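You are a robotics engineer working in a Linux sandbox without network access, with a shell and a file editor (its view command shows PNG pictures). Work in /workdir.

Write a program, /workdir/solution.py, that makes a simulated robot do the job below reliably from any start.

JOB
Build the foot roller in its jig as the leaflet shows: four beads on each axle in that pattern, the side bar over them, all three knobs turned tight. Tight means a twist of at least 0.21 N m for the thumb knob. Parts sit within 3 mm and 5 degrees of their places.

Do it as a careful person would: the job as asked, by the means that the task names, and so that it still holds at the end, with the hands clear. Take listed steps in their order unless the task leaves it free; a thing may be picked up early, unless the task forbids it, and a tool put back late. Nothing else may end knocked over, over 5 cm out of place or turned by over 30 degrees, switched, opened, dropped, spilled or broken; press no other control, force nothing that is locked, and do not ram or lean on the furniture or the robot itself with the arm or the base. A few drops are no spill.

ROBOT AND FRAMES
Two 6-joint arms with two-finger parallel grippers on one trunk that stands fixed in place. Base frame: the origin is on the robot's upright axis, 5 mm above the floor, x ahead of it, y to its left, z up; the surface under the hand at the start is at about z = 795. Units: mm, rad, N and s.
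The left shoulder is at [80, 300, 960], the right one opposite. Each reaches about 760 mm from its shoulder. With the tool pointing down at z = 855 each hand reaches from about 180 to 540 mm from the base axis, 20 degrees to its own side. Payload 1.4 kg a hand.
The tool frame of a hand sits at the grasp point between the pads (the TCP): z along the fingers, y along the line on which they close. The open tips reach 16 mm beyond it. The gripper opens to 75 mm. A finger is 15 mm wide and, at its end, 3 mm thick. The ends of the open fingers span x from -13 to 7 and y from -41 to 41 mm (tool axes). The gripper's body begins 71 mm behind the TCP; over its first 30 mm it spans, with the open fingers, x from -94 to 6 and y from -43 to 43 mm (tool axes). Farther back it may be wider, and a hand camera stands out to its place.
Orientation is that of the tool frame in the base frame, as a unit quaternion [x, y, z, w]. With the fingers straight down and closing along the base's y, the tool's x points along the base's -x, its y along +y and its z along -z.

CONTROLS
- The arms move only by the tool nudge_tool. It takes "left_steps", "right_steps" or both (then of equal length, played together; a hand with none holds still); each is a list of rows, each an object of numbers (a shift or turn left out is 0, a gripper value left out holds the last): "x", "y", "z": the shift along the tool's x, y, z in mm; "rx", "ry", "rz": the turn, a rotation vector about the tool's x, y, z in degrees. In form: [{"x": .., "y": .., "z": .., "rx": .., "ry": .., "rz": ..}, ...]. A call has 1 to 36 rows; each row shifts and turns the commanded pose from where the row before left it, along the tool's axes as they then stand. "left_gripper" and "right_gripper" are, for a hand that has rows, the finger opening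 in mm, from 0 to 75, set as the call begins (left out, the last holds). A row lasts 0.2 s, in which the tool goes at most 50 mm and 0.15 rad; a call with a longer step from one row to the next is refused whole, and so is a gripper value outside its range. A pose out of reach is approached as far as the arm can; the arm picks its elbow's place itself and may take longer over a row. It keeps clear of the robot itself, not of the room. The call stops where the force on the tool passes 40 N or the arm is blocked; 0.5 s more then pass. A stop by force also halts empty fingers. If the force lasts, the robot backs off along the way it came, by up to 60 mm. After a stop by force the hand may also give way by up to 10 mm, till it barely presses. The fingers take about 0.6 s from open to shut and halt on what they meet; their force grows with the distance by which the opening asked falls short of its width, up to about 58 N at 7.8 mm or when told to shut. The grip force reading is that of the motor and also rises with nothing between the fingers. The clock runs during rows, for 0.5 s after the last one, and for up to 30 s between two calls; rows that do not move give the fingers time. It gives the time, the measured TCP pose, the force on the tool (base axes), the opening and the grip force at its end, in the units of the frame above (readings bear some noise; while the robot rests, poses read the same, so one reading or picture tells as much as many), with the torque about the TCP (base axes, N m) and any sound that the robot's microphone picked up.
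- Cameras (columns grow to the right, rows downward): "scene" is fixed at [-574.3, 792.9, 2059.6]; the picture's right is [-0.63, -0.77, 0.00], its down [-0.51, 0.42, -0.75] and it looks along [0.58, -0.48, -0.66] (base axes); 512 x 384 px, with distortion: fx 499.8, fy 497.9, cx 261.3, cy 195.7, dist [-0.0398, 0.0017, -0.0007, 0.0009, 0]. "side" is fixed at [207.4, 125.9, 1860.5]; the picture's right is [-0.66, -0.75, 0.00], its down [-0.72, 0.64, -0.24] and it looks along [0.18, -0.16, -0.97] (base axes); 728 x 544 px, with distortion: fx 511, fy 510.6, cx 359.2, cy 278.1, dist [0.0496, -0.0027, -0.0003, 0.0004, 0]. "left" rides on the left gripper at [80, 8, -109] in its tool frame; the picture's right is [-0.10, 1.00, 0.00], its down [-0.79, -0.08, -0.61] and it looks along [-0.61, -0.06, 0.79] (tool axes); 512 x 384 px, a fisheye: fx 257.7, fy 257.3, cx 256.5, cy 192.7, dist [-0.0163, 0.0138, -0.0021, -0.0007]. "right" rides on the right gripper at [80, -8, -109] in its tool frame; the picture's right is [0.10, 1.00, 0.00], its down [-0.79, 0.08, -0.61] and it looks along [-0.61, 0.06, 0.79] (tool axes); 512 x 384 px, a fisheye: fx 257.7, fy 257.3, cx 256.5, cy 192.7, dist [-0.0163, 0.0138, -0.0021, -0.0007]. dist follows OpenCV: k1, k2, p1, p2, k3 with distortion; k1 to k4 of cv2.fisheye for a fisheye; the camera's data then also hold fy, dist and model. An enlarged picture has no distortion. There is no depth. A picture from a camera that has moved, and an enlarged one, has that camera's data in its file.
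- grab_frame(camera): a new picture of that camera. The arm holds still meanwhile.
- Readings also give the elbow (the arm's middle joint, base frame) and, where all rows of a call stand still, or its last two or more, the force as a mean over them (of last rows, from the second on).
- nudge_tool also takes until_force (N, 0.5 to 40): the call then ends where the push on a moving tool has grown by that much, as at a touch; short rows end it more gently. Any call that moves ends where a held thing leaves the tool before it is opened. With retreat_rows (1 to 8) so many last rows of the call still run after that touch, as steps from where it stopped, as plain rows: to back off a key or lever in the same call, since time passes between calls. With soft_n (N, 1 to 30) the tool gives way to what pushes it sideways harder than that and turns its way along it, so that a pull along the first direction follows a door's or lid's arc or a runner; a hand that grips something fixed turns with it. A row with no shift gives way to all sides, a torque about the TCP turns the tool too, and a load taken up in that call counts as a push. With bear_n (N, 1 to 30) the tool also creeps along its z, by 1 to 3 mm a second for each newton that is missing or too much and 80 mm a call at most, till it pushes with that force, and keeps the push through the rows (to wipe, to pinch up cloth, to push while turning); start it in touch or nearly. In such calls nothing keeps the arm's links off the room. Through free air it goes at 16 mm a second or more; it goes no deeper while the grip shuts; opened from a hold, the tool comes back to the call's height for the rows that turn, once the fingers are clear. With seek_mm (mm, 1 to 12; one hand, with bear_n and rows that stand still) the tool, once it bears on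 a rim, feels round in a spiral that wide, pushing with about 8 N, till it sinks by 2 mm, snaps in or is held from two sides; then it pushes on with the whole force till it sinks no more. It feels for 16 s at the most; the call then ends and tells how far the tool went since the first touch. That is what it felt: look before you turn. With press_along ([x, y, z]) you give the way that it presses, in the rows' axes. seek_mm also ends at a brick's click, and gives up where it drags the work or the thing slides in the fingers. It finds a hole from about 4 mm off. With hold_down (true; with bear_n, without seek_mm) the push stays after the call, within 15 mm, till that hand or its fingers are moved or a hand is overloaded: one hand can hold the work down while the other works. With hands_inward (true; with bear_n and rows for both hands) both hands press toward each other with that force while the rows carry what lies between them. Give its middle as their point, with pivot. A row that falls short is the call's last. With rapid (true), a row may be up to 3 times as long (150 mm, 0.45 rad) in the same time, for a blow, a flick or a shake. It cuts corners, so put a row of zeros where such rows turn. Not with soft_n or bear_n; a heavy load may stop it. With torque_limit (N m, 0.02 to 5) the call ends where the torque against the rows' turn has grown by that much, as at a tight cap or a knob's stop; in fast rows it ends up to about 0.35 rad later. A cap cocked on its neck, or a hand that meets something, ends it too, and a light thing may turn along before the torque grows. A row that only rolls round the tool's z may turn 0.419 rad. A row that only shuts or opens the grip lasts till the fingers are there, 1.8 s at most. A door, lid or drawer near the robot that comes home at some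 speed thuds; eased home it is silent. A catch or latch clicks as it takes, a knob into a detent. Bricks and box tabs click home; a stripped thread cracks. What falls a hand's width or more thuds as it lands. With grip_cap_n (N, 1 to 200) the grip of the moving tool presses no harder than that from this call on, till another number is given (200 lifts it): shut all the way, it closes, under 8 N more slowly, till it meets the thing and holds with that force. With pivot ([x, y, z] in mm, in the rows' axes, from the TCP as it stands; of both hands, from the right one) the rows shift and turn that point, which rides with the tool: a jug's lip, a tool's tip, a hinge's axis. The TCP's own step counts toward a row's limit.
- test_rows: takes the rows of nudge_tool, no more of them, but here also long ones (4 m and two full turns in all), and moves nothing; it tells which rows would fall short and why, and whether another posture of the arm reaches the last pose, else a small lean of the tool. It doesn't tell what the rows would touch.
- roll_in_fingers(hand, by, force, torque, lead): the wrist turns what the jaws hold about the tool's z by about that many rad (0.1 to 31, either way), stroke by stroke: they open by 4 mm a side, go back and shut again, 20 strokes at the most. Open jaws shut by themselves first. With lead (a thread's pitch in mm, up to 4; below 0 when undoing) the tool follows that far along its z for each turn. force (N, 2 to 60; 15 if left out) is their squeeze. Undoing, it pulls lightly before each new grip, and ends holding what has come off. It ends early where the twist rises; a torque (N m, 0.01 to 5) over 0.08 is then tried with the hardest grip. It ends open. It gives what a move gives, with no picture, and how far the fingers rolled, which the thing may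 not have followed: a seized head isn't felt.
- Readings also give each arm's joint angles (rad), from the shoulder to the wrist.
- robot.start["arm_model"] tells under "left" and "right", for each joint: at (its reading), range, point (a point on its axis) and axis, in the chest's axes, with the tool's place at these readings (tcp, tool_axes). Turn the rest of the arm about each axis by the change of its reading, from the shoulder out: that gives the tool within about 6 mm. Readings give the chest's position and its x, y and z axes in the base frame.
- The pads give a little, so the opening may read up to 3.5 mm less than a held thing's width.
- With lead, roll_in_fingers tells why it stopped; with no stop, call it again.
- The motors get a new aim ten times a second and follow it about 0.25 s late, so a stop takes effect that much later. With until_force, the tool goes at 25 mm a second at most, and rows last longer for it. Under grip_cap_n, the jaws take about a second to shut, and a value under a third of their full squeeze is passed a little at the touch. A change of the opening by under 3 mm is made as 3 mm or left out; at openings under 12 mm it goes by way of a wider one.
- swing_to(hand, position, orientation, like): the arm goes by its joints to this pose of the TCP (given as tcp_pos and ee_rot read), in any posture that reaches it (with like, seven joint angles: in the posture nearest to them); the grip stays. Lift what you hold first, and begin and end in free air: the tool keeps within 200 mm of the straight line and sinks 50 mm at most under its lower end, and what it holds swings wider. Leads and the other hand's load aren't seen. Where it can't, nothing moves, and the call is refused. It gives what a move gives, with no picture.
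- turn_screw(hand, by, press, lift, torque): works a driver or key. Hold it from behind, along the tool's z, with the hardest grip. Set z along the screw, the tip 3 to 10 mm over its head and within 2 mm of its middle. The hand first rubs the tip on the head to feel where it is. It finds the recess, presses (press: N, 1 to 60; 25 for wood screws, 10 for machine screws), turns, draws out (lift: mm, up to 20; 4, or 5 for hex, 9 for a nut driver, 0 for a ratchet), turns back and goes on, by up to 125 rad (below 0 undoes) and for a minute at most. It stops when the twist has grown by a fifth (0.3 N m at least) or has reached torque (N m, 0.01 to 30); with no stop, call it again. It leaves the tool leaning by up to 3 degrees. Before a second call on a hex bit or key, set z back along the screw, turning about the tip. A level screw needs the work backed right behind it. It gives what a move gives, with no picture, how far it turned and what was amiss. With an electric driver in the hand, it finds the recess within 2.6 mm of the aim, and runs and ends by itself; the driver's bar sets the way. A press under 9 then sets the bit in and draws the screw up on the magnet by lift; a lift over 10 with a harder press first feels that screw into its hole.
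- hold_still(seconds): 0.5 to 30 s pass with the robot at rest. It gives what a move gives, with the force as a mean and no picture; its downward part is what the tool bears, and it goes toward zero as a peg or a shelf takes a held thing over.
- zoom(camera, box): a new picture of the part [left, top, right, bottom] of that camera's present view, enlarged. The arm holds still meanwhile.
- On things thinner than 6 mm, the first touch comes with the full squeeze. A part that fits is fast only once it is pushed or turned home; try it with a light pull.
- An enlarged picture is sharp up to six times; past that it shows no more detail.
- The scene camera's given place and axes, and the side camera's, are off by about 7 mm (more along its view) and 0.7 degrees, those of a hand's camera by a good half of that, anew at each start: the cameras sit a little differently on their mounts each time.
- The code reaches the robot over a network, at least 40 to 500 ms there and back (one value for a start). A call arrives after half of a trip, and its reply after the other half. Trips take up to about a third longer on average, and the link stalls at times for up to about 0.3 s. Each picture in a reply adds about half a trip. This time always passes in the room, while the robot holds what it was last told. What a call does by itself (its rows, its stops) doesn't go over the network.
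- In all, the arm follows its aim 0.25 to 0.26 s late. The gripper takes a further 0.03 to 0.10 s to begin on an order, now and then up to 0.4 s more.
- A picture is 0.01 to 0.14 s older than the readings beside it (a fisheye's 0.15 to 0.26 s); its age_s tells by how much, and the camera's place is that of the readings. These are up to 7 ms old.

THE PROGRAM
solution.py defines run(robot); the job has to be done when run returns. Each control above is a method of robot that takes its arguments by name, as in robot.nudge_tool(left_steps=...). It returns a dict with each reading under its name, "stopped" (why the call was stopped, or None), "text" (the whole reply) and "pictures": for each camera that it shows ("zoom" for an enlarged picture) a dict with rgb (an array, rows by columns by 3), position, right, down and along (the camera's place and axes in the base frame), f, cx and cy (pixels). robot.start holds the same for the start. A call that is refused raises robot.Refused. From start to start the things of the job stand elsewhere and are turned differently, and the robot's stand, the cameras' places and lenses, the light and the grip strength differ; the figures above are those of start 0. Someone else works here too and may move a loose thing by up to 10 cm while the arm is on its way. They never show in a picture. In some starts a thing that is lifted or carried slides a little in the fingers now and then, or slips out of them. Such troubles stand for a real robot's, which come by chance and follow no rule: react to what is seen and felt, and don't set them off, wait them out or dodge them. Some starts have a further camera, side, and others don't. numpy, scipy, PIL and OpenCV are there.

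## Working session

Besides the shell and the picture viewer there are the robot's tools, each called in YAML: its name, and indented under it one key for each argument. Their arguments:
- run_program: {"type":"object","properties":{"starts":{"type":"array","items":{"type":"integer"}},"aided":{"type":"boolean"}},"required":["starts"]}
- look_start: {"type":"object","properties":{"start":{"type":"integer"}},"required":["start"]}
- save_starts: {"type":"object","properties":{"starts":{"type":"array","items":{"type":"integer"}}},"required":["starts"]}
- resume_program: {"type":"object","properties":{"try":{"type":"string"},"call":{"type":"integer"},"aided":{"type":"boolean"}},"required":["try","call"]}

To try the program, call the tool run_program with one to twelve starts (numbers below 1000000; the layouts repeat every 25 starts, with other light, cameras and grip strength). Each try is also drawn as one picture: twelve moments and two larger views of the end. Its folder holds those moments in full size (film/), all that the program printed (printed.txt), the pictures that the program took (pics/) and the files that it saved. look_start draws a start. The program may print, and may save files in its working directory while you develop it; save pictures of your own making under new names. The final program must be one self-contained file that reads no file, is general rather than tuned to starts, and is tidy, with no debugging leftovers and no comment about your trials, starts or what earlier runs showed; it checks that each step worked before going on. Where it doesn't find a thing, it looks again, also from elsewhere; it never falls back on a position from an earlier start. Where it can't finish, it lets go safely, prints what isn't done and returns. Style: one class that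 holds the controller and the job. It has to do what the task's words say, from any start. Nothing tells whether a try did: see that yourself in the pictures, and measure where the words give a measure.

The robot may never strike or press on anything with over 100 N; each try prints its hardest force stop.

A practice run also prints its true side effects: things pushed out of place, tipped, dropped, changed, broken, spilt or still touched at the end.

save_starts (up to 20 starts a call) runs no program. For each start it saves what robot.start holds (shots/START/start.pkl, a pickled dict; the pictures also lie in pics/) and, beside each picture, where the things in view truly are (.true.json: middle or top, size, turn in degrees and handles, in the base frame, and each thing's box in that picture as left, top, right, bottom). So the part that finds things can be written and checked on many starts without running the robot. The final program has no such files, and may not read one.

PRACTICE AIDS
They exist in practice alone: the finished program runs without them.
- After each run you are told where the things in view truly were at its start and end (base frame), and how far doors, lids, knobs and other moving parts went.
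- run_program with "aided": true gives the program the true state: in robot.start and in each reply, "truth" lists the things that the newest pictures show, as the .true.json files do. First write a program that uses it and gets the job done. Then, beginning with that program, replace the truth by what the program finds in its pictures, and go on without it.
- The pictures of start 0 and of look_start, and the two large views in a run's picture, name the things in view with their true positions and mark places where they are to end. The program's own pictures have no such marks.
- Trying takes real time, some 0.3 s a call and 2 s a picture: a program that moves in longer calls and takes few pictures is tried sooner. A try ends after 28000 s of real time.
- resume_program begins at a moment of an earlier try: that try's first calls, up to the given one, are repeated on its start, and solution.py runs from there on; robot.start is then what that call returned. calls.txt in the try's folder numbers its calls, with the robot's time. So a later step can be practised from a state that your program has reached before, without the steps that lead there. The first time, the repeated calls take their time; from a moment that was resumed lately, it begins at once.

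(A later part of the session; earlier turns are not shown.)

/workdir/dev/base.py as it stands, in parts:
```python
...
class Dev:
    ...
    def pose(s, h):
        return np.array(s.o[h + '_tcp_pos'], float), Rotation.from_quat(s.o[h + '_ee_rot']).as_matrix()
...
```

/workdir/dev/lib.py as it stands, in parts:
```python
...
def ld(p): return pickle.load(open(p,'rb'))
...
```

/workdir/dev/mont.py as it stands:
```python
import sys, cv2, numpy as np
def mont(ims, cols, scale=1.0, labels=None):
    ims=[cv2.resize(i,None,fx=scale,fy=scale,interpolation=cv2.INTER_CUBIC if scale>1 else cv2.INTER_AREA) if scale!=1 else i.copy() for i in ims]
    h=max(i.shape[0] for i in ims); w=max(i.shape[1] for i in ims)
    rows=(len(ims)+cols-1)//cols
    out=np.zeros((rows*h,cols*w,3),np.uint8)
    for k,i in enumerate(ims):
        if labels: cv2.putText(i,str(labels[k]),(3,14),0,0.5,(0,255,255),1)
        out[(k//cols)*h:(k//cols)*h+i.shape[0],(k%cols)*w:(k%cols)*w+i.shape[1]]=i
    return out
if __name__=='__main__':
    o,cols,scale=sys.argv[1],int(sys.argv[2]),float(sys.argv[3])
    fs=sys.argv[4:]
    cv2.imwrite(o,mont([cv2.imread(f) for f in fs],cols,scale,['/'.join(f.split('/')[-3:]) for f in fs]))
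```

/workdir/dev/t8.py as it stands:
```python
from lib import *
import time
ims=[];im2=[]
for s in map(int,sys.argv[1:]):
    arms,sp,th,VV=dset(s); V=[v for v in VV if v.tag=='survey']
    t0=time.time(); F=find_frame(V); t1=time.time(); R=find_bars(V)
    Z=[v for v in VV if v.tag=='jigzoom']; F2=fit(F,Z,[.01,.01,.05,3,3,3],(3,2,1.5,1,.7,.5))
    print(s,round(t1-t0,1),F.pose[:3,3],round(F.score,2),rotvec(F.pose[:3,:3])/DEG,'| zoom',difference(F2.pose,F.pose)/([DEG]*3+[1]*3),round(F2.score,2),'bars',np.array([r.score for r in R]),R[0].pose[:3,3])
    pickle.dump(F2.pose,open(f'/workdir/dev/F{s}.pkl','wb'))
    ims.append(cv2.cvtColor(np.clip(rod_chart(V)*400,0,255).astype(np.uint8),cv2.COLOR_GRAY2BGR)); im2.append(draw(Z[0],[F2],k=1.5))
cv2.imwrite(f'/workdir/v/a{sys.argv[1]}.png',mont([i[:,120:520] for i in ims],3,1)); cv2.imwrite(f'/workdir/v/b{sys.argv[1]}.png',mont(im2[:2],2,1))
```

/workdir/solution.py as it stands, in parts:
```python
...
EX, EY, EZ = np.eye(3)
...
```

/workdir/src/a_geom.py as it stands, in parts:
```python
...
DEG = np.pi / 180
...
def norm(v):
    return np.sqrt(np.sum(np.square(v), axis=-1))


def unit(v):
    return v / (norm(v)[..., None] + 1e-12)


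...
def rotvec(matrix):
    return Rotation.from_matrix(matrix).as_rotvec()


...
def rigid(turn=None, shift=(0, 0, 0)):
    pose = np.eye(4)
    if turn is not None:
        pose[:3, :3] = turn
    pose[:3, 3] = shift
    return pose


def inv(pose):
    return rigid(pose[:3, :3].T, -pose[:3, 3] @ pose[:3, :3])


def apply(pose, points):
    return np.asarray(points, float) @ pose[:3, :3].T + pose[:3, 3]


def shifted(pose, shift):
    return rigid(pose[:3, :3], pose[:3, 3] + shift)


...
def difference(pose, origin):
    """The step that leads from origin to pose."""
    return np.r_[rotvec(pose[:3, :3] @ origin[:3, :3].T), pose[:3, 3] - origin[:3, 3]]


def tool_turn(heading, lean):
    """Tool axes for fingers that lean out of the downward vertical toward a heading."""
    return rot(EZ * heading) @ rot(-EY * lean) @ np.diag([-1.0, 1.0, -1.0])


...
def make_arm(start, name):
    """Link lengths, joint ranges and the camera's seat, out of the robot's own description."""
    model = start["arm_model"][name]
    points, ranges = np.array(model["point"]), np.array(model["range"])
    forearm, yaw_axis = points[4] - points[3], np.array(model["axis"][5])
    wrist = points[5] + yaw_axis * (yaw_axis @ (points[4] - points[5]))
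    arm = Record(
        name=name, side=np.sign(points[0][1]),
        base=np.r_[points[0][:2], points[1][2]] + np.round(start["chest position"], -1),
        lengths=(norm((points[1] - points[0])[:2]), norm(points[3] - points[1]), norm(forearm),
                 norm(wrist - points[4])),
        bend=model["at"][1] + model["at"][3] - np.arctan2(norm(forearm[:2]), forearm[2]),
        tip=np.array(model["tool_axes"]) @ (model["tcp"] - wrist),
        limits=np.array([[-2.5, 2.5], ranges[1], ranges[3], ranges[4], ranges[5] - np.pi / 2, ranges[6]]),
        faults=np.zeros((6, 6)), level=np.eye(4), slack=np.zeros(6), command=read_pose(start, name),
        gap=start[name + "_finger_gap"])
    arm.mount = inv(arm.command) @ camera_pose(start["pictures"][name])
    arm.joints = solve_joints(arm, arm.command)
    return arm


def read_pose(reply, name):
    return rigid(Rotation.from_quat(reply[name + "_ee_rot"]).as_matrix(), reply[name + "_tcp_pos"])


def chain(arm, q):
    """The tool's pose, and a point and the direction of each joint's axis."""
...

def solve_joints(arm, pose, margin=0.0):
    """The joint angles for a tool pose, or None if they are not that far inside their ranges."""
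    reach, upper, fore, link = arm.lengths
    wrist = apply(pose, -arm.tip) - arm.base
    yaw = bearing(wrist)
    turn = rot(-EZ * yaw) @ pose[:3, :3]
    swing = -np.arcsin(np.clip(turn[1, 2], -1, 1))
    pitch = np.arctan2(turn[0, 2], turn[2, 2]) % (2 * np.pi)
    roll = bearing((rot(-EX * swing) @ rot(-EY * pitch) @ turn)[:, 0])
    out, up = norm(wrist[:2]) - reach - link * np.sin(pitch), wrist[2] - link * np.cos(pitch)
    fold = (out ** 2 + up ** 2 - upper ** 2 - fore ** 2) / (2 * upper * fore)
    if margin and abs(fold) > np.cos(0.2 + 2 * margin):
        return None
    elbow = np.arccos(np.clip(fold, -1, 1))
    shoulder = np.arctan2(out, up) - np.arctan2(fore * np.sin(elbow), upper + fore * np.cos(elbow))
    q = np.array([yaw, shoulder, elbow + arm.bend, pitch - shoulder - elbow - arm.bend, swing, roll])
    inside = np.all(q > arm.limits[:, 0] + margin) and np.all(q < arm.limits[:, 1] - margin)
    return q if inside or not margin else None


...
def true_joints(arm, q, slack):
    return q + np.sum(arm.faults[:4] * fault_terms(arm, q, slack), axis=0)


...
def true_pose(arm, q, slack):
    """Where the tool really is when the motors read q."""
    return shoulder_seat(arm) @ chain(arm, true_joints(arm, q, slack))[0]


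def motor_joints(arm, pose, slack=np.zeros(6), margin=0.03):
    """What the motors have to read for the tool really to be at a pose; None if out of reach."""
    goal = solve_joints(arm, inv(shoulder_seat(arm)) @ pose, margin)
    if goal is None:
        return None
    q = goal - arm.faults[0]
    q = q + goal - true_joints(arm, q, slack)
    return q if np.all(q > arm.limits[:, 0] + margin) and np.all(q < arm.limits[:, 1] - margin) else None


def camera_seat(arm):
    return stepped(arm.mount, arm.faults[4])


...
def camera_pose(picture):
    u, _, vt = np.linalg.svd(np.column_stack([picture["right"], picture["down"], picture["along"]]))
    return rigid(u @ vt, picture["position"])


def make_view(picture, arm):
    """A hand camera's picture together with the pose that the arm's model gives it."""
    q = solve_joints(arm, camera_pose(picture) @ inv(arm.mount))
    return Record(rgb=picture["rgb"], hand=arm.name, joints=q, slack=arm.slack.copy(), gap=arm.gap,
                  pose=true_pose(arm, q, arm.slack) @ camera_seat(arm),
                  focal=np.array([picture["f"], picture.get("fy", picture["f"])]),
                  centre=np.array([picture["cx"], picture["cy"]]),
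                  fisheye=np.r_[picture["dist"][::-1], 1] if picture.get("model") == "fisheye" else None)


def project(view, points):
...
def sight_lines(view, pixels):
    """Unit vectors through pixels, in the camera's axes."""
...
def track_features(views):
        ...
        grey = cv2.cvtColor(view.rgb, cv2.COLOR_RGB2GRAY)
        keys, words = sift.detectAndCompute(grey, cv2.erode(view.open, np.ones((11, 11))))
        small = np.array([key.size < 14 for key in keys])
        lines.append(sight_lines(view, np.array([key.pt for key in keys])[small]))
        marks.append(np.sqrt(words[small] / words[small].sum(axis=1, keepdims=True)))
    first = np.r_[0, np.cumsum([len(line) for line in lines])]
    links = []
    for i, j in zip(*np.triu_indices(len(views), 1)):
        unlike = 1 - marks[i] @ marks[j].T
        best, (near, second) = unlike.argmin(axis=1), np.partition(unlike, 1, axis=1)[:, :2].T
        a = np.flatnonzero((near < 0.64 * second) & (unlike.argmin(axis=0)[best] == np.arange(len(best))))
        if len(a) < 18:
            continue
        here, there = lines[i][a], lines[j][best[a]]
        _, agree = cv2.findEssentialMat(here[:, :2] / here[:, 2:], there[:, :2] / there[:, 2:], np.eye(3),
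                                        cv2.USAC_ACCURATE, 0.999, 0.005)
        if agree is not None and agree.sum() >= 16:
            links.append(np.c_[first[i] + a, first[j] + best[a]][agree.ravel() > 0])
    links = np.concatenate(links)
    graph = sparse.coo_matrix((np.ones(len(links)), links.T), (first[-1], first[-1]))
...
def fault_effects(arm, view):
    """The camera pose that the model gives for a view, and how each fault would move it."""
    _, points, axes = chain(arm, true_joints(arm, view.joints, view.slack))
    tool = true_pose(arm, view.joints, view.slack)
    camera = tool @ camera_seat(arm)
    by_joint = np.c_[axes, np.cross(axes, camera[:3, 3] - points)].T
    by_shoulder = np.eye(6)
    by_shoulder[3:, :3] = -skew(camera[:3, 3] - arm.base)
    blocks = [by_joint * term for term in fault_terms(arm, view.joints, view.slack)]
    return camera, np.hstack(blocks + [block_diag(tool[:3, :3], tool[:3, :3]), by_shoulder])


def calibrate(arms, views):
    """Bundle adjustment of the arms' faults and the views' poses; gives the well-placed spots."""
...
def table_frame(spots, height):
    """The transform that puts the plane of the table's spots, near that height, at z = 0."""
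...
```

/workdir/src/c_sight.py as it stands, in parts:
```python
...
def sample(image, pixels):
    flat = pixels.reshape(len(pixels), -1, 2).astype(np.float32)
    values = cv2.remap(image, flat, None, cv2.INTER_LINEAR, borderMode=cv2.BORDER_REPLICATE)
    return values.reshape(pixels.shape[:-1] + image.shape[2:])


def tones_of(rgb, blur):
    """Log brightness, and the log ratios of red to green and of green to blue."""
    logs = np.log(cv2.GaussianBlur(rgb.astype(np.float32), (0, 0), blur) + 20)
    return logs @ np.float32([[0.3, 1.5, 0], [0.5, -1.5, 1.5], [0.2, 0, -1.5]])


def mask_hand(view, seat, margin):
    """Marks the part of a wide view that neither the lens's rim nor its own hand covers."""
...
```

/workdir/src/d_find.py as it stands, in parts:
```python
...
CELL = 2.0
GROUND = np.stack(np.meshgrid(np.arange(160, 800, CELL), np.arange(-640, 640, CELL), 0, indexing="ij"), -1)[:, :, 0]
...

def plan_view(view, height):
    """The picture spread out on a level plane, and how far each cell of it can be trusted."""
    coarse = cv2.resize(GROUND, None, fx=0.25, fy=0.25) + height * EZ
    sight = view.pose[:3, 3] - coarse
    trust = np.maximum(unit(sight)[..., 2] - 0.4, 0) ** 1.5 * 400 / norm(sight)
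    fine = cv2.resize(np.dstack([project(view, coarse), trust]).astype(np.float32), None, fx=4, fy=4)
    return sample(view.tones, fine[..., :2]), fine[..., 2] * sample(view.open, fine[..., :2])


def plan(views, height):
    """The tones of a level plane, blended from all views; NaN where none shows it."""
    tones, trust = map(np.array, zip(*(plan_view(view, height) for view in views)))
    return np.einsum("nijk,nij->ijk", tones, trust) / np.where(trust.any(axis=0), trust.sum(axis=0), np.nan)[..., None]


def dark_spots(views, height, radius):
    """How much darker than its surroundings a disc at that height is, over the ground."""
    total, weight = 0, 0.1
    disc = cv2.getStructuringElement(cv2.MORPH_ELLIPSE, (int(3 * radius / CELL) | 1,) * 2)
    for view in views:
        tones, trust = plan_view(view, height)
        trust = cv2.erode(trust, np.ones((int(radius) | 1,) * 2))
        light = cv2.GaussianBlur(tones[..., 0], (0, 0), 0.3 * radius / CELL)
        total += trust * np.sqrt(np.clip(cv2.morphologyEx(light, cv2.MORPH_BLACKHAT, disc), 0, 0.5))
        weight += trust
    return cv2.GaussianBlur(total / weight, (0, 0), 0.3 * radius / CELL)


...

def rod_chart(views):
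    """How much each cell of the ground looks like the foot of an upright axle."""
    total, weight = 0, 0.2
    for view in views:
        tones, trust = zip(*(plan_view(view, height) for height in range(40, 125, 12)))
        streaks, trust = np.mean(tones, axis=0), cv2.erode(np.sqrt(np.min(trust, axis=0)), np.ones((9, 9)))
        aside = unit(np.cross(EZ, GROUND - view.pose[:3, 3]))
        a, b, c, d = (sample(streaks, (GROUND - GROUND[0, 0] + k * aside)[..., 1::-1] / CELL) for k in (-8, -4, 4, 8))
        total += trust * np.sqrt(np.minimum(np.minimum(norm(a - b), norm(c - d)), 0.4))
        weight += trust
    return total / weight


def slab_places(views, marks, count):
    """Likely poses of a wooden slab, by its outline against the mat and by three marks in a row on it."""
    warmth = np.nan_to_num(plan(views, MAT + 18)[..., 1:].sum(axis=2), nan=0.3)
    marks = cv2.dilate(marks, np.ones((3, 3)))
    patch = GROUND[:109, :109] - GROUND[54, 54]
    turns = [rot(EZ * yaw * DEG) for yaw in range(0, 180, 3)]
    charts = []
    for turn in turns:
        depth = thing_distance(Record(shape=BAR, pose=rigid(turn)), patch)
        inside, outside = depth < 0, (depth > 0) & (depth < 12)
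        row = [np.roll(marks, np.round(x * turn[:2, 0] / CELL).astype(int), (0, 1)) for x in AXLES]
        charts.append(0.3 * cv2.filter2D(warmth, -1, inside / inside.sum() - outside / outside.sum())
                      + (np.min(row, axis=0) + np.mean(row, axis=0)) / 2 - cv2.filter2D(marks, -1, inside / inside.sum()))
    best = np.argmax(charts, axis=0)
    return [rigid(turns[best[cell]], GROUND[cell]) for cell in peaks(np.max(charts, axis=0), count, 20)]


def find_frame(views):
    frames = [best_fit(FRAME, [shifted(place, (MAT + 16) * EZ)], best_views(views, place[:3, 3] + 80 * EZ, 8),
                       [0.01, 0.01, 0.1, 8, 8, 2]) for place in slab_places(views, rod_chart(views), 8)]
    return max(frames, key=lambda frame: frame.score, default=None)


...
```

View /workdir/v/a0.png

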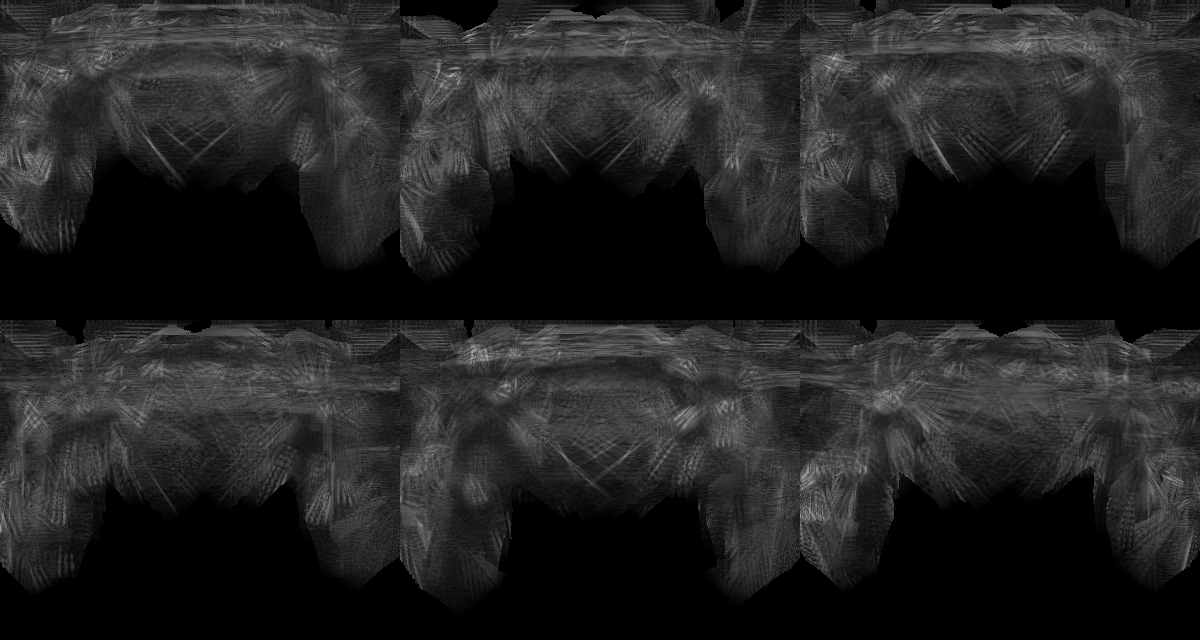

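```bash
cd /workdir && python3 - <<'EOF'
s=open('src/d_find.py').read()
a=s.index('def plan_view'); b=s.index('def plan(')
s=s[:a]+'''def plan_view(view, height, image):
    """An image of a view spread out on a level plane, and how far each cell of it can be trusted."""
    coarse = cv2.resize(GROUND, None, fx=0.25, fy=0.25) + height * EZ
    sight = view.pose[:3, 3] - coarse
    trust = np.maximum(unit(sight)[..., 2] - 0.4, 1e-4) ** 1.5 * 400 / norm(sight)
    fine = cv2.resize(np.dstack([project(view, coarse), trust]).astype(np.float32), None, fx=4, fy=4)
    return sample(image, fine[..., :2]), fine[..., 2] * sample(view.open, fine[..., :2])


'''+s[b:]
s=s.replace('plan_view(view, height) for view','plan_view(view, height, view.tones) for view').replace('tones, trust = plan_view(view, height)\n','tones, trust = plan_view(view, height, view.tones)\n')
a=s.index('def rod_chart'); b=s.index('def slab_places')
s=s[:a]+'''def rod_chart(views):
    """How much each cell of the ground looks like the foot of an upright axle."""
    total, weight = 0, 2
    for view in views:
        pixels = np.mgrid[:view.rgb.shape[1], :view.rgb.shape[0]].T
        up = unit(project(view, apply(view.pose, sight_lines(view, pixels)) + 0.01 * EZ) - pixels)
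        along, across = (norm(sample(view.tones, pixels + way) - sample(view.tones, pixels - way)) ** 2
                         for way in (up, up[..., ::-1] * [1, -1]))
        upright = np.float32(np.maximum(across - 3 * along, 0) / (across + 0.004))
        edges, trust = zip(*(plan_view(view, height, upright) for height in range(40, 125, 12)))
        sight = (GROUND - view.pose[:3, 3]) * [1, 1, 0]
        trust = (np.min(trust, axis=0) > 0) * (abs(norm(sight) - 280) < 200)
        aside = 6 * unit(np.cross(EZ, sight))
        sides = [sample(np.mean(edges, axis=0), (GROUND - GROUND[0, 0] + way)[..., 1::-1] / CELL) for way in (aside, -aside)]
        total += trust * np.minimum(*sides)
        weight += trust
    return total / weight


'''+s[b:]
open('src/d_find.py','w').write(s)
EOF
cd dev; export OMP_NUM_THREADS=1; python3 t8.py 0 1 3 5 8 12 > /tmp/o1 2>&1 & python3 t8.py 15 18 19 20 22 23 > /tmp/o2 2>&1; wait; cat /tmp/o1 /tmp/o2
```

```text
0 5.3 [448.29 -36.79  24.03] 0.64 [-0.29 -0.49 91.34] | zoom [-0.15 -0.07 -0.42  0.13  0.59 -0.73] 0.35 bars [0.57 0.19 0.16 0.34] [349.12 -39.08  25.53]
1 4.8 [476.79 -28.35  23.08] 0.59 [-0.42 -0.29 91.07] | zoom [ 0.1   0.01  0.36  1.02  0.22 -0.6 ] 0.42 bars [0.58 0.17 0.2  0.17] [378.96 -29.75  24.46]
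3 4.3 [469.42 -58.23  23.92] 0.63 [-0.35 -0.43 90.22] | zoom [ 0.12  0.25  0.09 -0.66  0.94  0.42] 0.45 bars [0.57 0.19 0.17 0.13] [370.82 -58.33  25.08]
5 4.3 [549.67 -45.93  24.18] 0.68 [-0.34 -0.08 89.79] | zoom [ 0.25  0.28  0.21  0.33  1.49 -0.21] 0.41 bars [0.64 0.18 0.13 0.22] [451.25 -45.16  25.27]
8 4.4 [432.28 -10.87  24.6 ] 0.62 [-0.47 -0.   90.73] | zoom [ 0.17  0.02 -0.1   0.04  0.89  0.56] 0.5 bars [0.58 0.15 0.2  0.34] [333.18 -11.48  26.23]
12 4.4 [553.72   4.46  23.85] 0.55 [-0.52  0.01 86.45] | zoom [ 0.09 -0.07  0.1  -0.44  0.66  0.5 ] 0.37 bars [0.6  0.14 0.22 0.14] [455.41  10.99  24.9 ]
15 5.0 [438.18 -69.05  23.55] 0.62 [-0.51 -0.26 88.83] | zoom [ 0.19  0.31 -0.3  -0.47  0.71  0.67] 0.41 bars [0.55 0.16 0.18 0.39] [339.32 -66.73  24.86]
18 5.1 [444.73 -88.96  24.16] 0.62 [-0.35 -0.24 88.92] | zoom [0.04 0.22 0.07 0.33 0.5  1.03] 0.56 bars [0.57 0.17 0.17 0.12] [346.34 -87.04  25.51]
19 4.2 [ 450.07 -163.3    23.21] 0.66 [-0.24 -0.23 83.68] | zoom [ 0.24  0.08 -0.22  0.26  1.34  0.39] 0.44 bars [0.54 0.4  0.23 0.18] [ 352.33 -152.27   25.02]
20 4.2 [ 491.57 -109.88   24.49] 0.57 [-0.5  -0.53 88.97] | zoom [0.13 0.16 0.37 0.27 1.18 0.48] 0.41 bars [0.54 0.17 0.38 0.16] [ 393.8  -107.86   24.93]
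22 4.6 [454.08  63.88  23.59] 0.64 [-0.41 -0.02 94.16] | zoom [ 0.22 -0.03  0.21  0.38  0.76  0.8 ] 0.42 bars [0.6  0.17 0.39 0.18] [371.29  56.07  25.27]
23 4.3 [572.83 -33.59  24.29] 0.68 [-0.15 -0.05 94.02] | zoom [ 0.25 -0.03  0.21  0.9   0.92 -0.43] 0.54 bars [0.6  0.39 0.16 0.38] [ 437.52 -129.67   16.19]
```

View /workdir/v/b0.png

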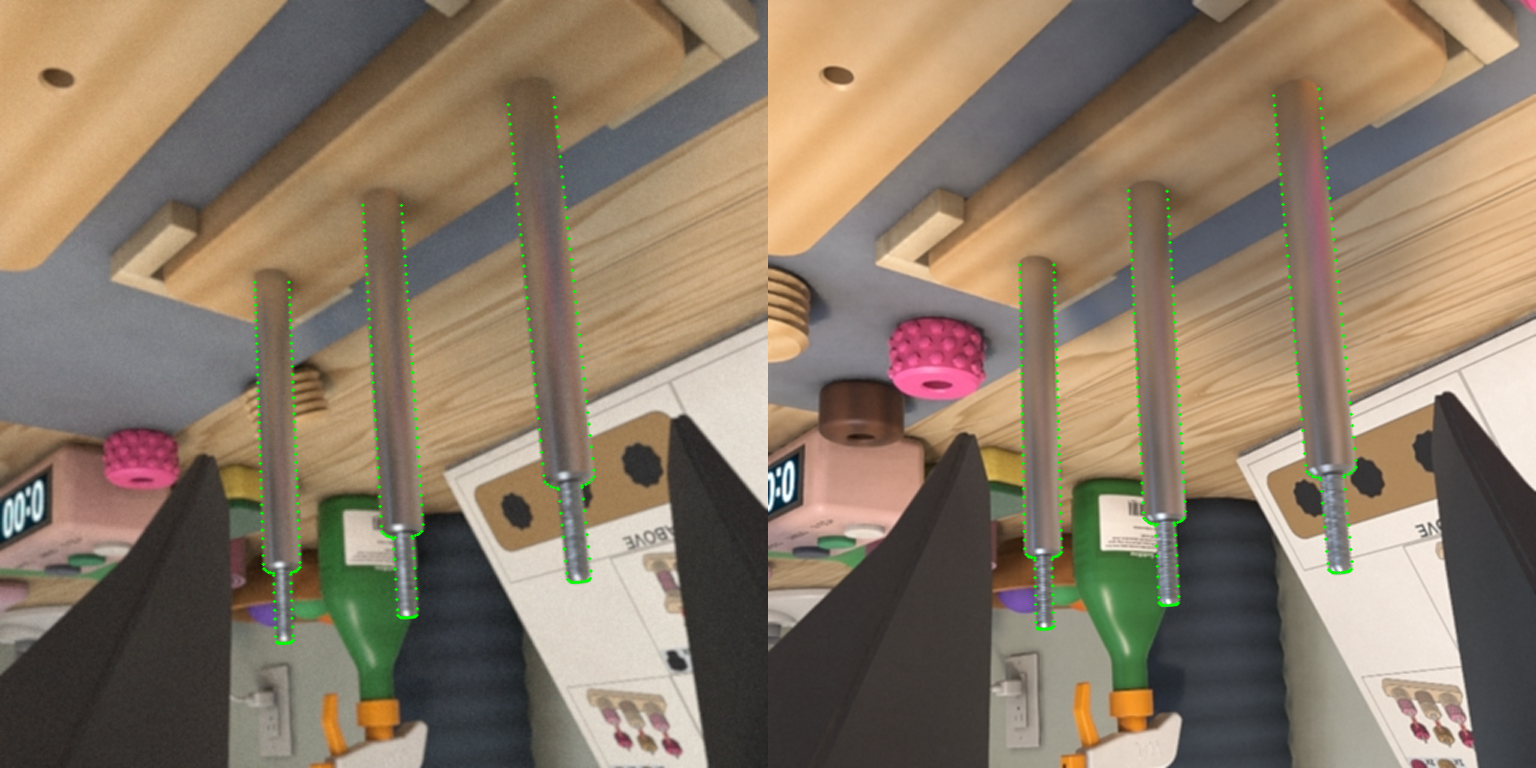

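```bash
cd /workdir/dev && cat > t9.py <<'EOF'
from lib import *
for s in (0,1,3,8,15,22):
    arms,sp,th,V=ld(f'/workdir/dev/d{s}.pkl'); out=[]
    for a,b in zip(V,V[1:]):
        if a.tag=='jig':
            px=np.mgrid[:512,:512].T; w=sample(cv2.cvtColor(a.rgb,7).astype(np.float32),project(a,apply(a.pose,sight_lines(b,px))))
            z=cv2.GaussianBlur(cv2.cvtColor(b.rgb,7).astype(np.float32),(0,0),1.5)
            M=np.eye(2,3,dtype=np.float32); cv2.findTransformECC(z,w,M,cv2.MOTION_AFFINE)
            sh=(M@[256,256,1]-256)/b.focal*1000
            out.append(np.r_[sh,(M[:,:2]-np.eye(2)).ravel()*1000,b.focal[0]])
    print(s,a.centre,a.focal,b.centre); print(np.array(out))
EOF
python3 t9.py; cat ../runs/008_start0/pics/$(ls ../runs/008_start0/pics | grep zoom | grep json | head -1) | head -c 900
```

```text
0 [302.1 476.8] [934.7 934.7] [270.4 521.3]
[[ -0.89  -0.57  -0.61   0.3   -0.31  -2.41 600.8 ]
 [  0.38  -2.23  -0.61  -0.59  -0.76  -0.29 501.6 ]
 [ -1.87   0.48   1.07   0.16   1.34  -3.1  572.6 ]
 [ -5.42  -2.51   0.49   1.71   0.62   0.37 465.6 ]]
1 [244.7 500.9] [998.3 998.3] [222.2 494.5]
[[ -0.38  -1.14  -2.1    0.37  -0.43  -1.76 623.7 ]
 [  2.68  -3.07  -1.27  -2.23   0.01  -0.23 512.3 ]
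 [ -1.33  -1.19   1.83  -0.95   2.51  -0.91 621.4 ]
 [ -3.35  -2.81   0.37   1.44   0.39   0.72 499.9 ]]
3 [282.4 489.5] [992.4 992.4] [271.3 514.3]
[[  3.56   0.45  -3.44  -6.42   1.29  -2.82 618.  ]
 [ -0.39  -3.07  -0.5   -0.87  -0.38   1.79 505.9 ]
 [ -1.58  -1.63   1.39  -1.51   2.49  -0.57 633.5 ]
 [ -2.29  -1.69   0.64  -0.12   0.47  -0.61 501.9 ]]
8 [249.3 513.1] [994.4 994.4] [247.  529.5]
[[ -1.26  -0.43   0.17   0.13  -1.31  -2.14 574.5 ]
 [ -0.27  -0.39  -0.24   0.07  -1.13  -1.74 473.7 ]
 [ -1.94  -0.22   0.85  -0.26   2.26  -2.08 594.4 ]
 [ -3.62  -2.09  -0.56   1.06   0.87  -1.13 490.9 ]]
15 [279.7 499. ] [975.2 975.2] [251.4 506.9]
[[ -1.06  -0.98  -0.65   0.36  -1.14  -1.22 570.9 ]
 [  1.82  -1.43  -0.82   0.14  -0.85  -0.29 460.  ]
 [ -1.78  -0.15   0.87   0.13   0.9   -2.17 599.7 ]
 [ -3.09  -1.27  -0.21  -0.61   1.54  -1.11 498.7 ]]
22 [253.7 514.2] [932.1 932.1] [238.7 481.9]
[[ -1.77  -1.31   0.47   1.3   -2.02  -0.17 587.8 ]
 [ -0.29  -1.57  -0.67   0.02  -1.38  -0.09 483.7 ]
 [ -1.92  -1.85   0.7   -0.34   1.57  -0.8  612.  ]
 [ -3.53  -2.36   0.72   1.01  -0.1   -0.05 484.8 ]]
{"position": [287.8, 136.8, 984.9], "right": [0.6962, 0.7075, 0.1212], "down": [-0.0031, -0.1659, 0.9861], "along": [0.7178, -0.6869, -0.1134], "f": 600.8, "cx": 290.6, "cy": 369.1, "age_s": 0.181}
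```

```bash
cd /workdir && python3 - <<'EOF'
import pickle,numpy as np
np.set_printoptions(precision=3,suppress=True,linewidth=200)
s=pickle.load(open('shots/0/start.pkl','rb'))
print(s.keys())
for h in ('left','right'):
    m=s['arm_model'][h]; print(h,np.array(m['at'])); print(np.c_[m['axis'],m['point'],m['range']])
print(s['text'][:1500])
EOF
head -20 runs/008_start0/calls.txt
```

```text
dict_keys(['stopped', 'text', 'clock', 'left_tcp_pos', 'left_ee_rot', 'left_contact_force', 'left_ft_torque', 'left_finger_gap', 'left_grasp_force', 'left_joint angles', 'left_elbow', 'right_tcp_pos', 'right_ee_rot', 'right_contact_force', 'right_ft_torque', 'right_finger_gap', 'right_grasp_force', 'right_joint angles', 'right_elbow', 'chest position', 'chest axes', 'pictures', 'arm_model'])
left [ 0.007  0.468  0.     1.633  1.04   1.562 -0.01 ]
[[  0.      0.     -1.     60.    300.    -40.9    -2.583   3.019]
 [  0.007   1.      0.     80.    299.8     0.     -1.536   2.059]
 [  0.      0.      0.     80.    299.8     0.      0.      0.   ]
 [  0.007   1.      0.    199.1   299.    235.6     0.035   3.054]
 [  0.007   1.      0.    440.8   297.4   163.5    -1.536   1.536]
 [  1.     -0.007   0.001 480.3   297.1    89.5     0.035   3.107]
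 [ -0.001   0.009   1.    440.8   297.1    54.2    -2.059   2.059]]
right [ 0.009  0.468  0.     1.635  1.041  1.582 -0.009]
[[   0.       0.       1.      60.    -300.     -40.9     -2.583    3.019]
 [  -0.009    1.       0.      80.    -299.8      0.      -1.536    2.059]
 [   0.       0.       0.      80.    -299.8      0.       0.       0.   ]
 [  -0.009    1.       0.     199.2   -298.7    235.6      0.035    3.054]
 [  -0.009    1.       0.     440.7   -296.4    162.9     -1.536    1.536]
 [  -1.      -0.009    0.003  480.    -296.1     88.8      0.035    3.107]
 [  -0.002   -0.012   -1.     440.4   -296.8     53.6     -2.059    2.059]]
clock: 0.0
left_tcp_pos: [396.9, 296.6, 883.1]
left_ee_rot: [0.008, 1.0, -0.004, 0.0]
left_contact_force: [0.2, -0.3, -0.4]
left_ft_torque: [-0.03, 0.0, -0.03]
left_finger_gap: 75.0
left_grasp_force: 0.1
left_joint angles: [0.007, 0.468, 0.0, 1.634, 1.04, 1.562, -0.009]
left_elbow: [199.1, 298.9, 1196.0]
right_tcp_pos: [396.4, -299.2, 882.7]
right_ee_rot: [-0.01, 1.0, -0.006, -0.001]
right_contact_force: [0.5, 0.9, -0.1]
right_ft_torque: [0.0, 0.01, -0.01]
right_finger_gap: 75.0
right_grasp_force: 0.0
right_joint angles: [0.009, 0.468, 0.0, 1.635, 1.04, 1.583, -0.009]
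right_elbow: [199.2, -299.1, 1195.8]
chest position: [0.2, -0.1, 959.8]
chest axes: [[1.0, 0.0, 0.0], [0.0, 1.0, 0.0], [0.0, 0.0, 1.0]]
1 1.4 s nudge_tool
2 2.9 s nudge_tool
3 4.7 s nudge_tool
4 4.8 s grab_frame
5 7.3 s nudge_tool
6 7.4 s grab_frame
7 9.3 s nudge_tool
8 9.4 s grab_frame
9 12.3 s nudge_tool
10 12.4 s grab_frame
11 15.9 s nudge_tool
12 16.0 s grab_frame
13 17.9 s nudge_tool
14 18.0 s grab_frame
15 20.9 s nudge_tool
16 21.1 s grab_frame
17 24.3 s nudge_tool
18 24.4 s grab_frame
19 27.5 s nudge_tool
20 27.6 s grab_frame
```

```bash
cd /workdir && python3 - <<'EOF'
s=open('src/a_geom.py').read()
s=s.replace('''        unlike = 1 - marks[i] @ marks[j].T
        best, (near, second) = unlike.argmin(axis=1), np.partition(unlike, 1, axis=1)[:, :2].T
        a = np.flatnonzero((near < 0.64 * second) & (unlike.argmin(axis=0)[best] == np.arange(len(best))))
''','''        alike = marks[i] @ marks[j].T
        best, likest, mutual = alike.argmax(axis=1), alike.max(axis=1), alike.max(axis=0)
        alike[np.arange(len(best)), best] = 0
        a = np.flatnonzero((1 - likest < 0.64 * (1 - alike.max(axis=1))) & (mutual[best] == likest))
''')
s=s.replace('''    arm.joints = solve_joints(arm, arm.command)
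    return arm
''','''    arm.joints = arm.aim = solve_joints(arm, arm.command)
    arm.signs = np.sign(np.sum(np.delete(model["axis"], 2, axis=0) * chain(arm, arm.joints)[2], axis=1))
    return arm
''')
s=s.replace('''def solve_joints(''','''def joint_effects(arm, q, point):
    """How each joint turns the tool and shifts a point that rides with it."""
    _, points, axes = chain(arm, q)
    return np.c_[axes, np.cross(axes, point - points)].T


def read_joints(arm, reply):
    """The joint angles that agree best with both the joint readings and the pose reading."""
    q = arm.signs * (np.delete(reply[arm.name + "_joint angles"], 2) - [0, 0, 0, 0, np.pi / 2, 0])
    pose, weight = chain(arm, q)[0], np.array([0.6] * 3 + [0.005] * 3)
    rows = weight[:, None] * joint_effects(arm, q, pose[:3, 3])
    miss = weight * difference(read_pose(reply, arm.name), pose)
    return q + np.linalg.solve(rows.T @ rows + np.eye(6), rows.T @ miss)


def solve_joints(''')
s=s.replace('''    _, points, axes = chain(arm, true_joints(arm, view.joints, view.slack))
    tool =''','''    tool =''').replace('''by_joint = np.c_[axes, np.cross(axes, camera[:3, 3] - points)].T''','''by_joint = joint_effects(arm, true_joints(arm, view.joints, view.slack), camera[:3, 3] - arm.faults[5, 3:])''')
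s=s.replace('''    q = solve_joints(arm, camera_pose(picture) @ inv(arm.mount))
    return Record(rgb=picture["rgb"], hand=arm.name, joints=q, slack=arm.slack.copy(), gap=arm.gap,
                  pose=true_pose(arm, q, arm.slack) @ camera_seat(arm),''','''    return Record(rgb=picture["rgb"], hand=arm.name, joints=arm.joints, slack=arm.slack, gap=arm.gap,
                  pose=tool_pose(arm) @ camera_seat(arm),''').replace('''picture["cy"]]),''','''picture["cy"]]) - 0.5,''')
s=s.replace('''def motor_joints(''','''def tool_pose(arm):
    return true_pose(arm, arm.joints, arm.slack)


def motor_joints(''')
open('src/a_geom.py','w').write(s)
EOF
cat > src/f_job.py <<'EOF'


# ---------------------------------------------------------------- the job

# Where the left hand looks from at first (x, y, height over the table, heading, lean); the right one mirrors it.
SURVEY = [(330, 420, 155, 20, -10), (330, 300, 135, 70, -15), (480, 340, 125, 60, 0), (500, 330, 125, 0, 15),
          (505, 330, 125, -85, 0), (440, 320, 135, -60, -10), (300, 300, 135, 0, -15), (300, 160, 135, -80, -10),
          (290, 150, 145, -10, -10), (300, 60, 155, 0, 0), (360, 90, 215, -35, 40), (490, 70, 245, 15, 45),
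          (480, 120, 245, -75, 45), (480, 130, 300, -15, 42), (545, 230, 215, -5, 28), (390, 200, 205, -15, 20)]
TABLE_GUESS = 795


class FootRollerJob:
    """Drives the two arms and builds the roller."""

    def __init__(self, robot):
        self.robot, self.reply = robot, robot.start
        self.arms = [make_arm(robot.start, name) for name in ("left", "right")]
        self.things, self.frame = [], None

    # ------------------------------------------------------------ moving

    def note(self, reply):
        self.reply = reply
        for arm in self.arms:
            joints = read_joints(arm, reply)
            arm.slack = np.clip(arm.slack + (joints - arm.joints) / 0.0026, -1, 1)
            arm.joints, arm.gap = joints, reply[arm.name + "_finger_gap"]

    def play(self, arm, aims, gap=None, **options):
        """Sends joint aims as rows; tells whether they all ran."""
        if gap is not None:
            options[arm.name + "_gripper"] = float(gap)
        for first in range(0, len(aims), 36):
            rows = []
            for arm.aim in aims[first:first + 36]:
                command = chain(arm, arm.aim)[0]
                step, arm.command = inv(arm.command) @ command, command
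                values = np.r_[step[:3, 3], rotvec(step[:3, :3]) / DEG].tolist()
                rows.append(dict(zip(("x", "y", "z", "rx", "ry", "rz"), values)))
            self.note(self.robot.nudge_tool(**{arm.name + "_steps": rows}, **options))
            if self.reply["stopped"]:
                return False
        return True

    def swing(self, arm, goals, pace=1.0, rest=0, **options):
        """Moves by the joints through some goals."""
        aims = [arm.aim]
        for goal in goals:
            poses = [chain(arm, q)[0] for q in np.linspace(aims[-1], goal, 7)]
            steps = 6 * np.array([difference(a, b) for a, b in zip(poses, poses[1:])])
            rows = max(norm(steps[:, :3]).max() / 0.135, norm(steps[:, 3:]).max() / 42) / pace
            aims += list(np.linspace(aims[-1], goal, int(rows) + 2)[1:])
        return self.play(arm, aims[1:] + aims[-1:] * rest, **options)

    # ------------------------------------------------------------ looking

    def look(self, arm, point=None, radius=30):
        """A view from an arm's camera: the wide one, or one enlarged round a point."""
        if point is None:
            self.note(self.robot.grab_frame(camera=arm.name))
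        else:
            wide = make_view(self.robot.start["pictures"][arm.name], arm)
            half = np.clip(wide.focal[0] * radius / norm(point - wide.pose[:3, 3]), 43, 150)
            middle = np.clip(project(wide, point), half, np.array(wide.rgb.shape[1::-1]) - 1 - half)
            self.note(self.robot.zoom(camera=arm.name, box=np.r_[middle - half, middle + half].astype(int).tolist()))
        view = make_view(self.reply["pictures"][arm.name if point is None else "zoom"], arm)
        view.tones = tones_of(view.rgb, 0.6 if point is None else 1.1)
        view.open = np.pad(np.ones_like(view.rgb[4:-4, 4:-4, 0]), 4)
        view.hands = [(tool_pose(each), each.gap) for each in self.arms]
        return view

    def survey(self):
        """Looks over the table from many sides, and calibrates the arms on what they see."""
        views = []
        for arm in self.arms:
            self.swing(arm, [solve_joints(arm, shifted(arm.command, [-30, 20 * arm.side, 80]))], gap=0)
        for arm in self.arms:
            for x, y, z, heading, lean in SURVEY + [(330, 360, 190, -30, 20)]:
                pose = rigid(tool_turn(heading * DEG * arm.side, lean * DEG), [x, y * arm.side, TABLE_GUESS + z])
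                self.swing(arm, [solve_joints(arm, pose)], rest=5)
                views.append(self.look(arm))
                mask_hand(views[-1], arm.mount, 6)
        spots, self.miss = calibrate(self.arms, views)
        level = table_frame(spots, TABLE_GUESS)
        for arm in self.arms:
            arm.level = level
            for view in views:
                if view.hand == arm.name:
                    view.pose, view.hands = level @ view.pose, []
                    mask_hand(view, camera_seat(arm), 2.5)
        self.spots, self.views = apply(level, spots), views
EOF
cat > dev/x_dev.py <<'EOF'


import pickle, time, os, traceback
np.set_printoptions(precision=2, suppress=True, linewidth=220)
def TP(p,az,t): return rigid(tool_turn(az*DEG,t*DEG),p)
def slim(v): return Record(**{k:x for k,x in vars(v).items() if k not in ('tones',)})
class Dev(FootRollerJob):
    def __init__(s, robot):
        s.f=open('log.txt','w'); s.shots=[]; s.data=[]; s.moves=[]; s.calls=0; s.tag=''; s.t0=time.time(); super().__init__(robot); s.L,s.R=s.arms
    def say(s,*a): print('[%d %.0f]'%(s.calls,s.reply['clock']),*a,file=s.f,flush=True)
    def note(s,o):
        s.calls+=1; before=[a.joints for a in s.arms]; super().note(o)
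        s.moves.append((s.calls,s.tag,[(a.aim,a.joints,b,o[a.name+'_contact_force'],o[a.name+'_ft_torque'],a.gap) for a,b in zip(s.arms,before)]))
        if o['stopped']: s.say('STOP',o['stopped'])
        e=s.extra()
        if e and 'pictures' in o and not o['pictures']: s.say('TEXT',e)
    def extra(s): return ' | '.join(x for x in s.reply['text'].split('\n') if not x.startswith(('left_','right_','chest','clock','right joints','left joints')))
    def show(s,a,tag=''):
        h=a.name; s.say(tag,'at',tool_pose(a)[:3,3],'lag',np.round((a.aim-a.joints)*1000,1),'F',s.reply[h+'_contact_force'],'T',s.reply[h+'_ft_torque'],'g',a.gap,s.reply[h+'_grasp_force'])
    def look(s,*a,**k):
        v=super().look(*a,**k); v.tag=s.tag; v.call=s.calls; v.truth=s.reply.get('truth'); s.shots.append(v); return v
    def save(s):
        pickle.dump([slim(v) for v in s.shots],open('views.pkl','wb')); pickle.dump((s.arms,s.data,s.moves),open('data.pkl','wb'))
def run(robot):
    d=Dev(robot)
    try: main(d)
    except Exception: d.say(traceback.format_exc()); print(traceback.format_exc()[-300:])
    finally: d.save()
EOF
cat > dev/x_survey.py <<'EOF'
def main(d):
    d.tag='survey'; d.survey(); d.say(len(d.spots),d.miss*257,time.time()-d.t0)
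    d.data=[d.spots,d.robot.start['truth']]
    F=find_frame(d.views); J=F.pose[:3,3]; d.say(J,F.score)
    rng=np.random.default_rng(0)
    for a in d.arms:
        home=a.aim
        for dy,az in ((60,-40),(0,0)):
            d.tag='go'; d.swing(a,[motor_joints(a,TP(J+[-30,dy*a.side,175],az*a.side,45))],gap=75)
            d.tag='jig0'; d.look(a); d.tag='wait'; d.play(a,[a.aim]); d.play(a,[a.aim]); d.tag='jig'; d.look(a); d.tag='jigzoom'; d.look(a,J+90*EZ,80)
        q0=motor_joints(a,TP(J+[-30,0,185],0,45)); d.tag='small'
        for i in range(30):
            d.swing(a,[q0+rng.uniform(-1,1,6)*[.02,.025,.03,.035,.03,.03]],rest=1)
        d.tag='go'; d.swing(a,[home])
EOF
cat > dev/mk.sh <<'EOF'
#!/bin/bash
cd /workdir; if [ -z "$1" ]; then cat src/*.py > solution.py; else cat src/*.py dev/x_dev.py dev/x_$1.py > solution.py; fi; python3 -c "import solution"
EOF
chmod +x dev/mk.sh; dev/mk.sh survey; cd dev; python3 - <<'EOF'
from lib import *
st=ld('/workdir/shots/0/start.pkl'); a=make_arm(st,'left'); print(a.signs, (read_joints(a,st)-a.joints)*1000)
for x,y,z,h,l in SURVEY+[(330, 360, 190, -30, 20)]: print(solve_joints(a,rigid(tool_turn(h*DEG,l*DEG),[x,y,795+z]),0.03))
EOF
```

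```text
[-1.  1.  1.  1. -1. -1.] [ 0.31 -0.75  1.15 -0.95  0.64  0.38]
[ 0.4   0.43  1.47  1.42 -0.01  0.05]
[ 0.26  0.22  1.85  1.22  0.21 -0.94]
[ 0.17  0.73  1.06  1.35 -0.   -0.87]
[0.07 0.6  1.26 1.01 0.02 0.07]
[-0.03  0.73  1.06  1.35 -0.    1.45]
[-0.1   0.62  1.25  1.38 -0.14  0.94]
[-0.    0.31  1.75  1.35  0.   -0.  ]
[-0.7   0.28  1.75  1.25 -0.11  0.69]
[-0.5   0.33  1.64  1.33  0.05 -0.32]
[-0.7   0.39  1.48  1.28 -0.   -0.7 ]
[-0.61 -0.1   1.91  0.63 -0.   -0.  ]
[-0.63  0.49  1.09  1.   -0.58 -0.72]
[-0.24  0.43  1.15  1.11  0.67  0.91]
[-0.41  0.27  1.18  0.96 -0.1  -0.11]
[-0.15  0.62  0.92  1.12 -0.03 -0.05]
[-0.3   0.12  1.61  1.06 -0.01 -0.03]
[ 0.26 -0.1   1.89  1.1   0.24  0.75]
```

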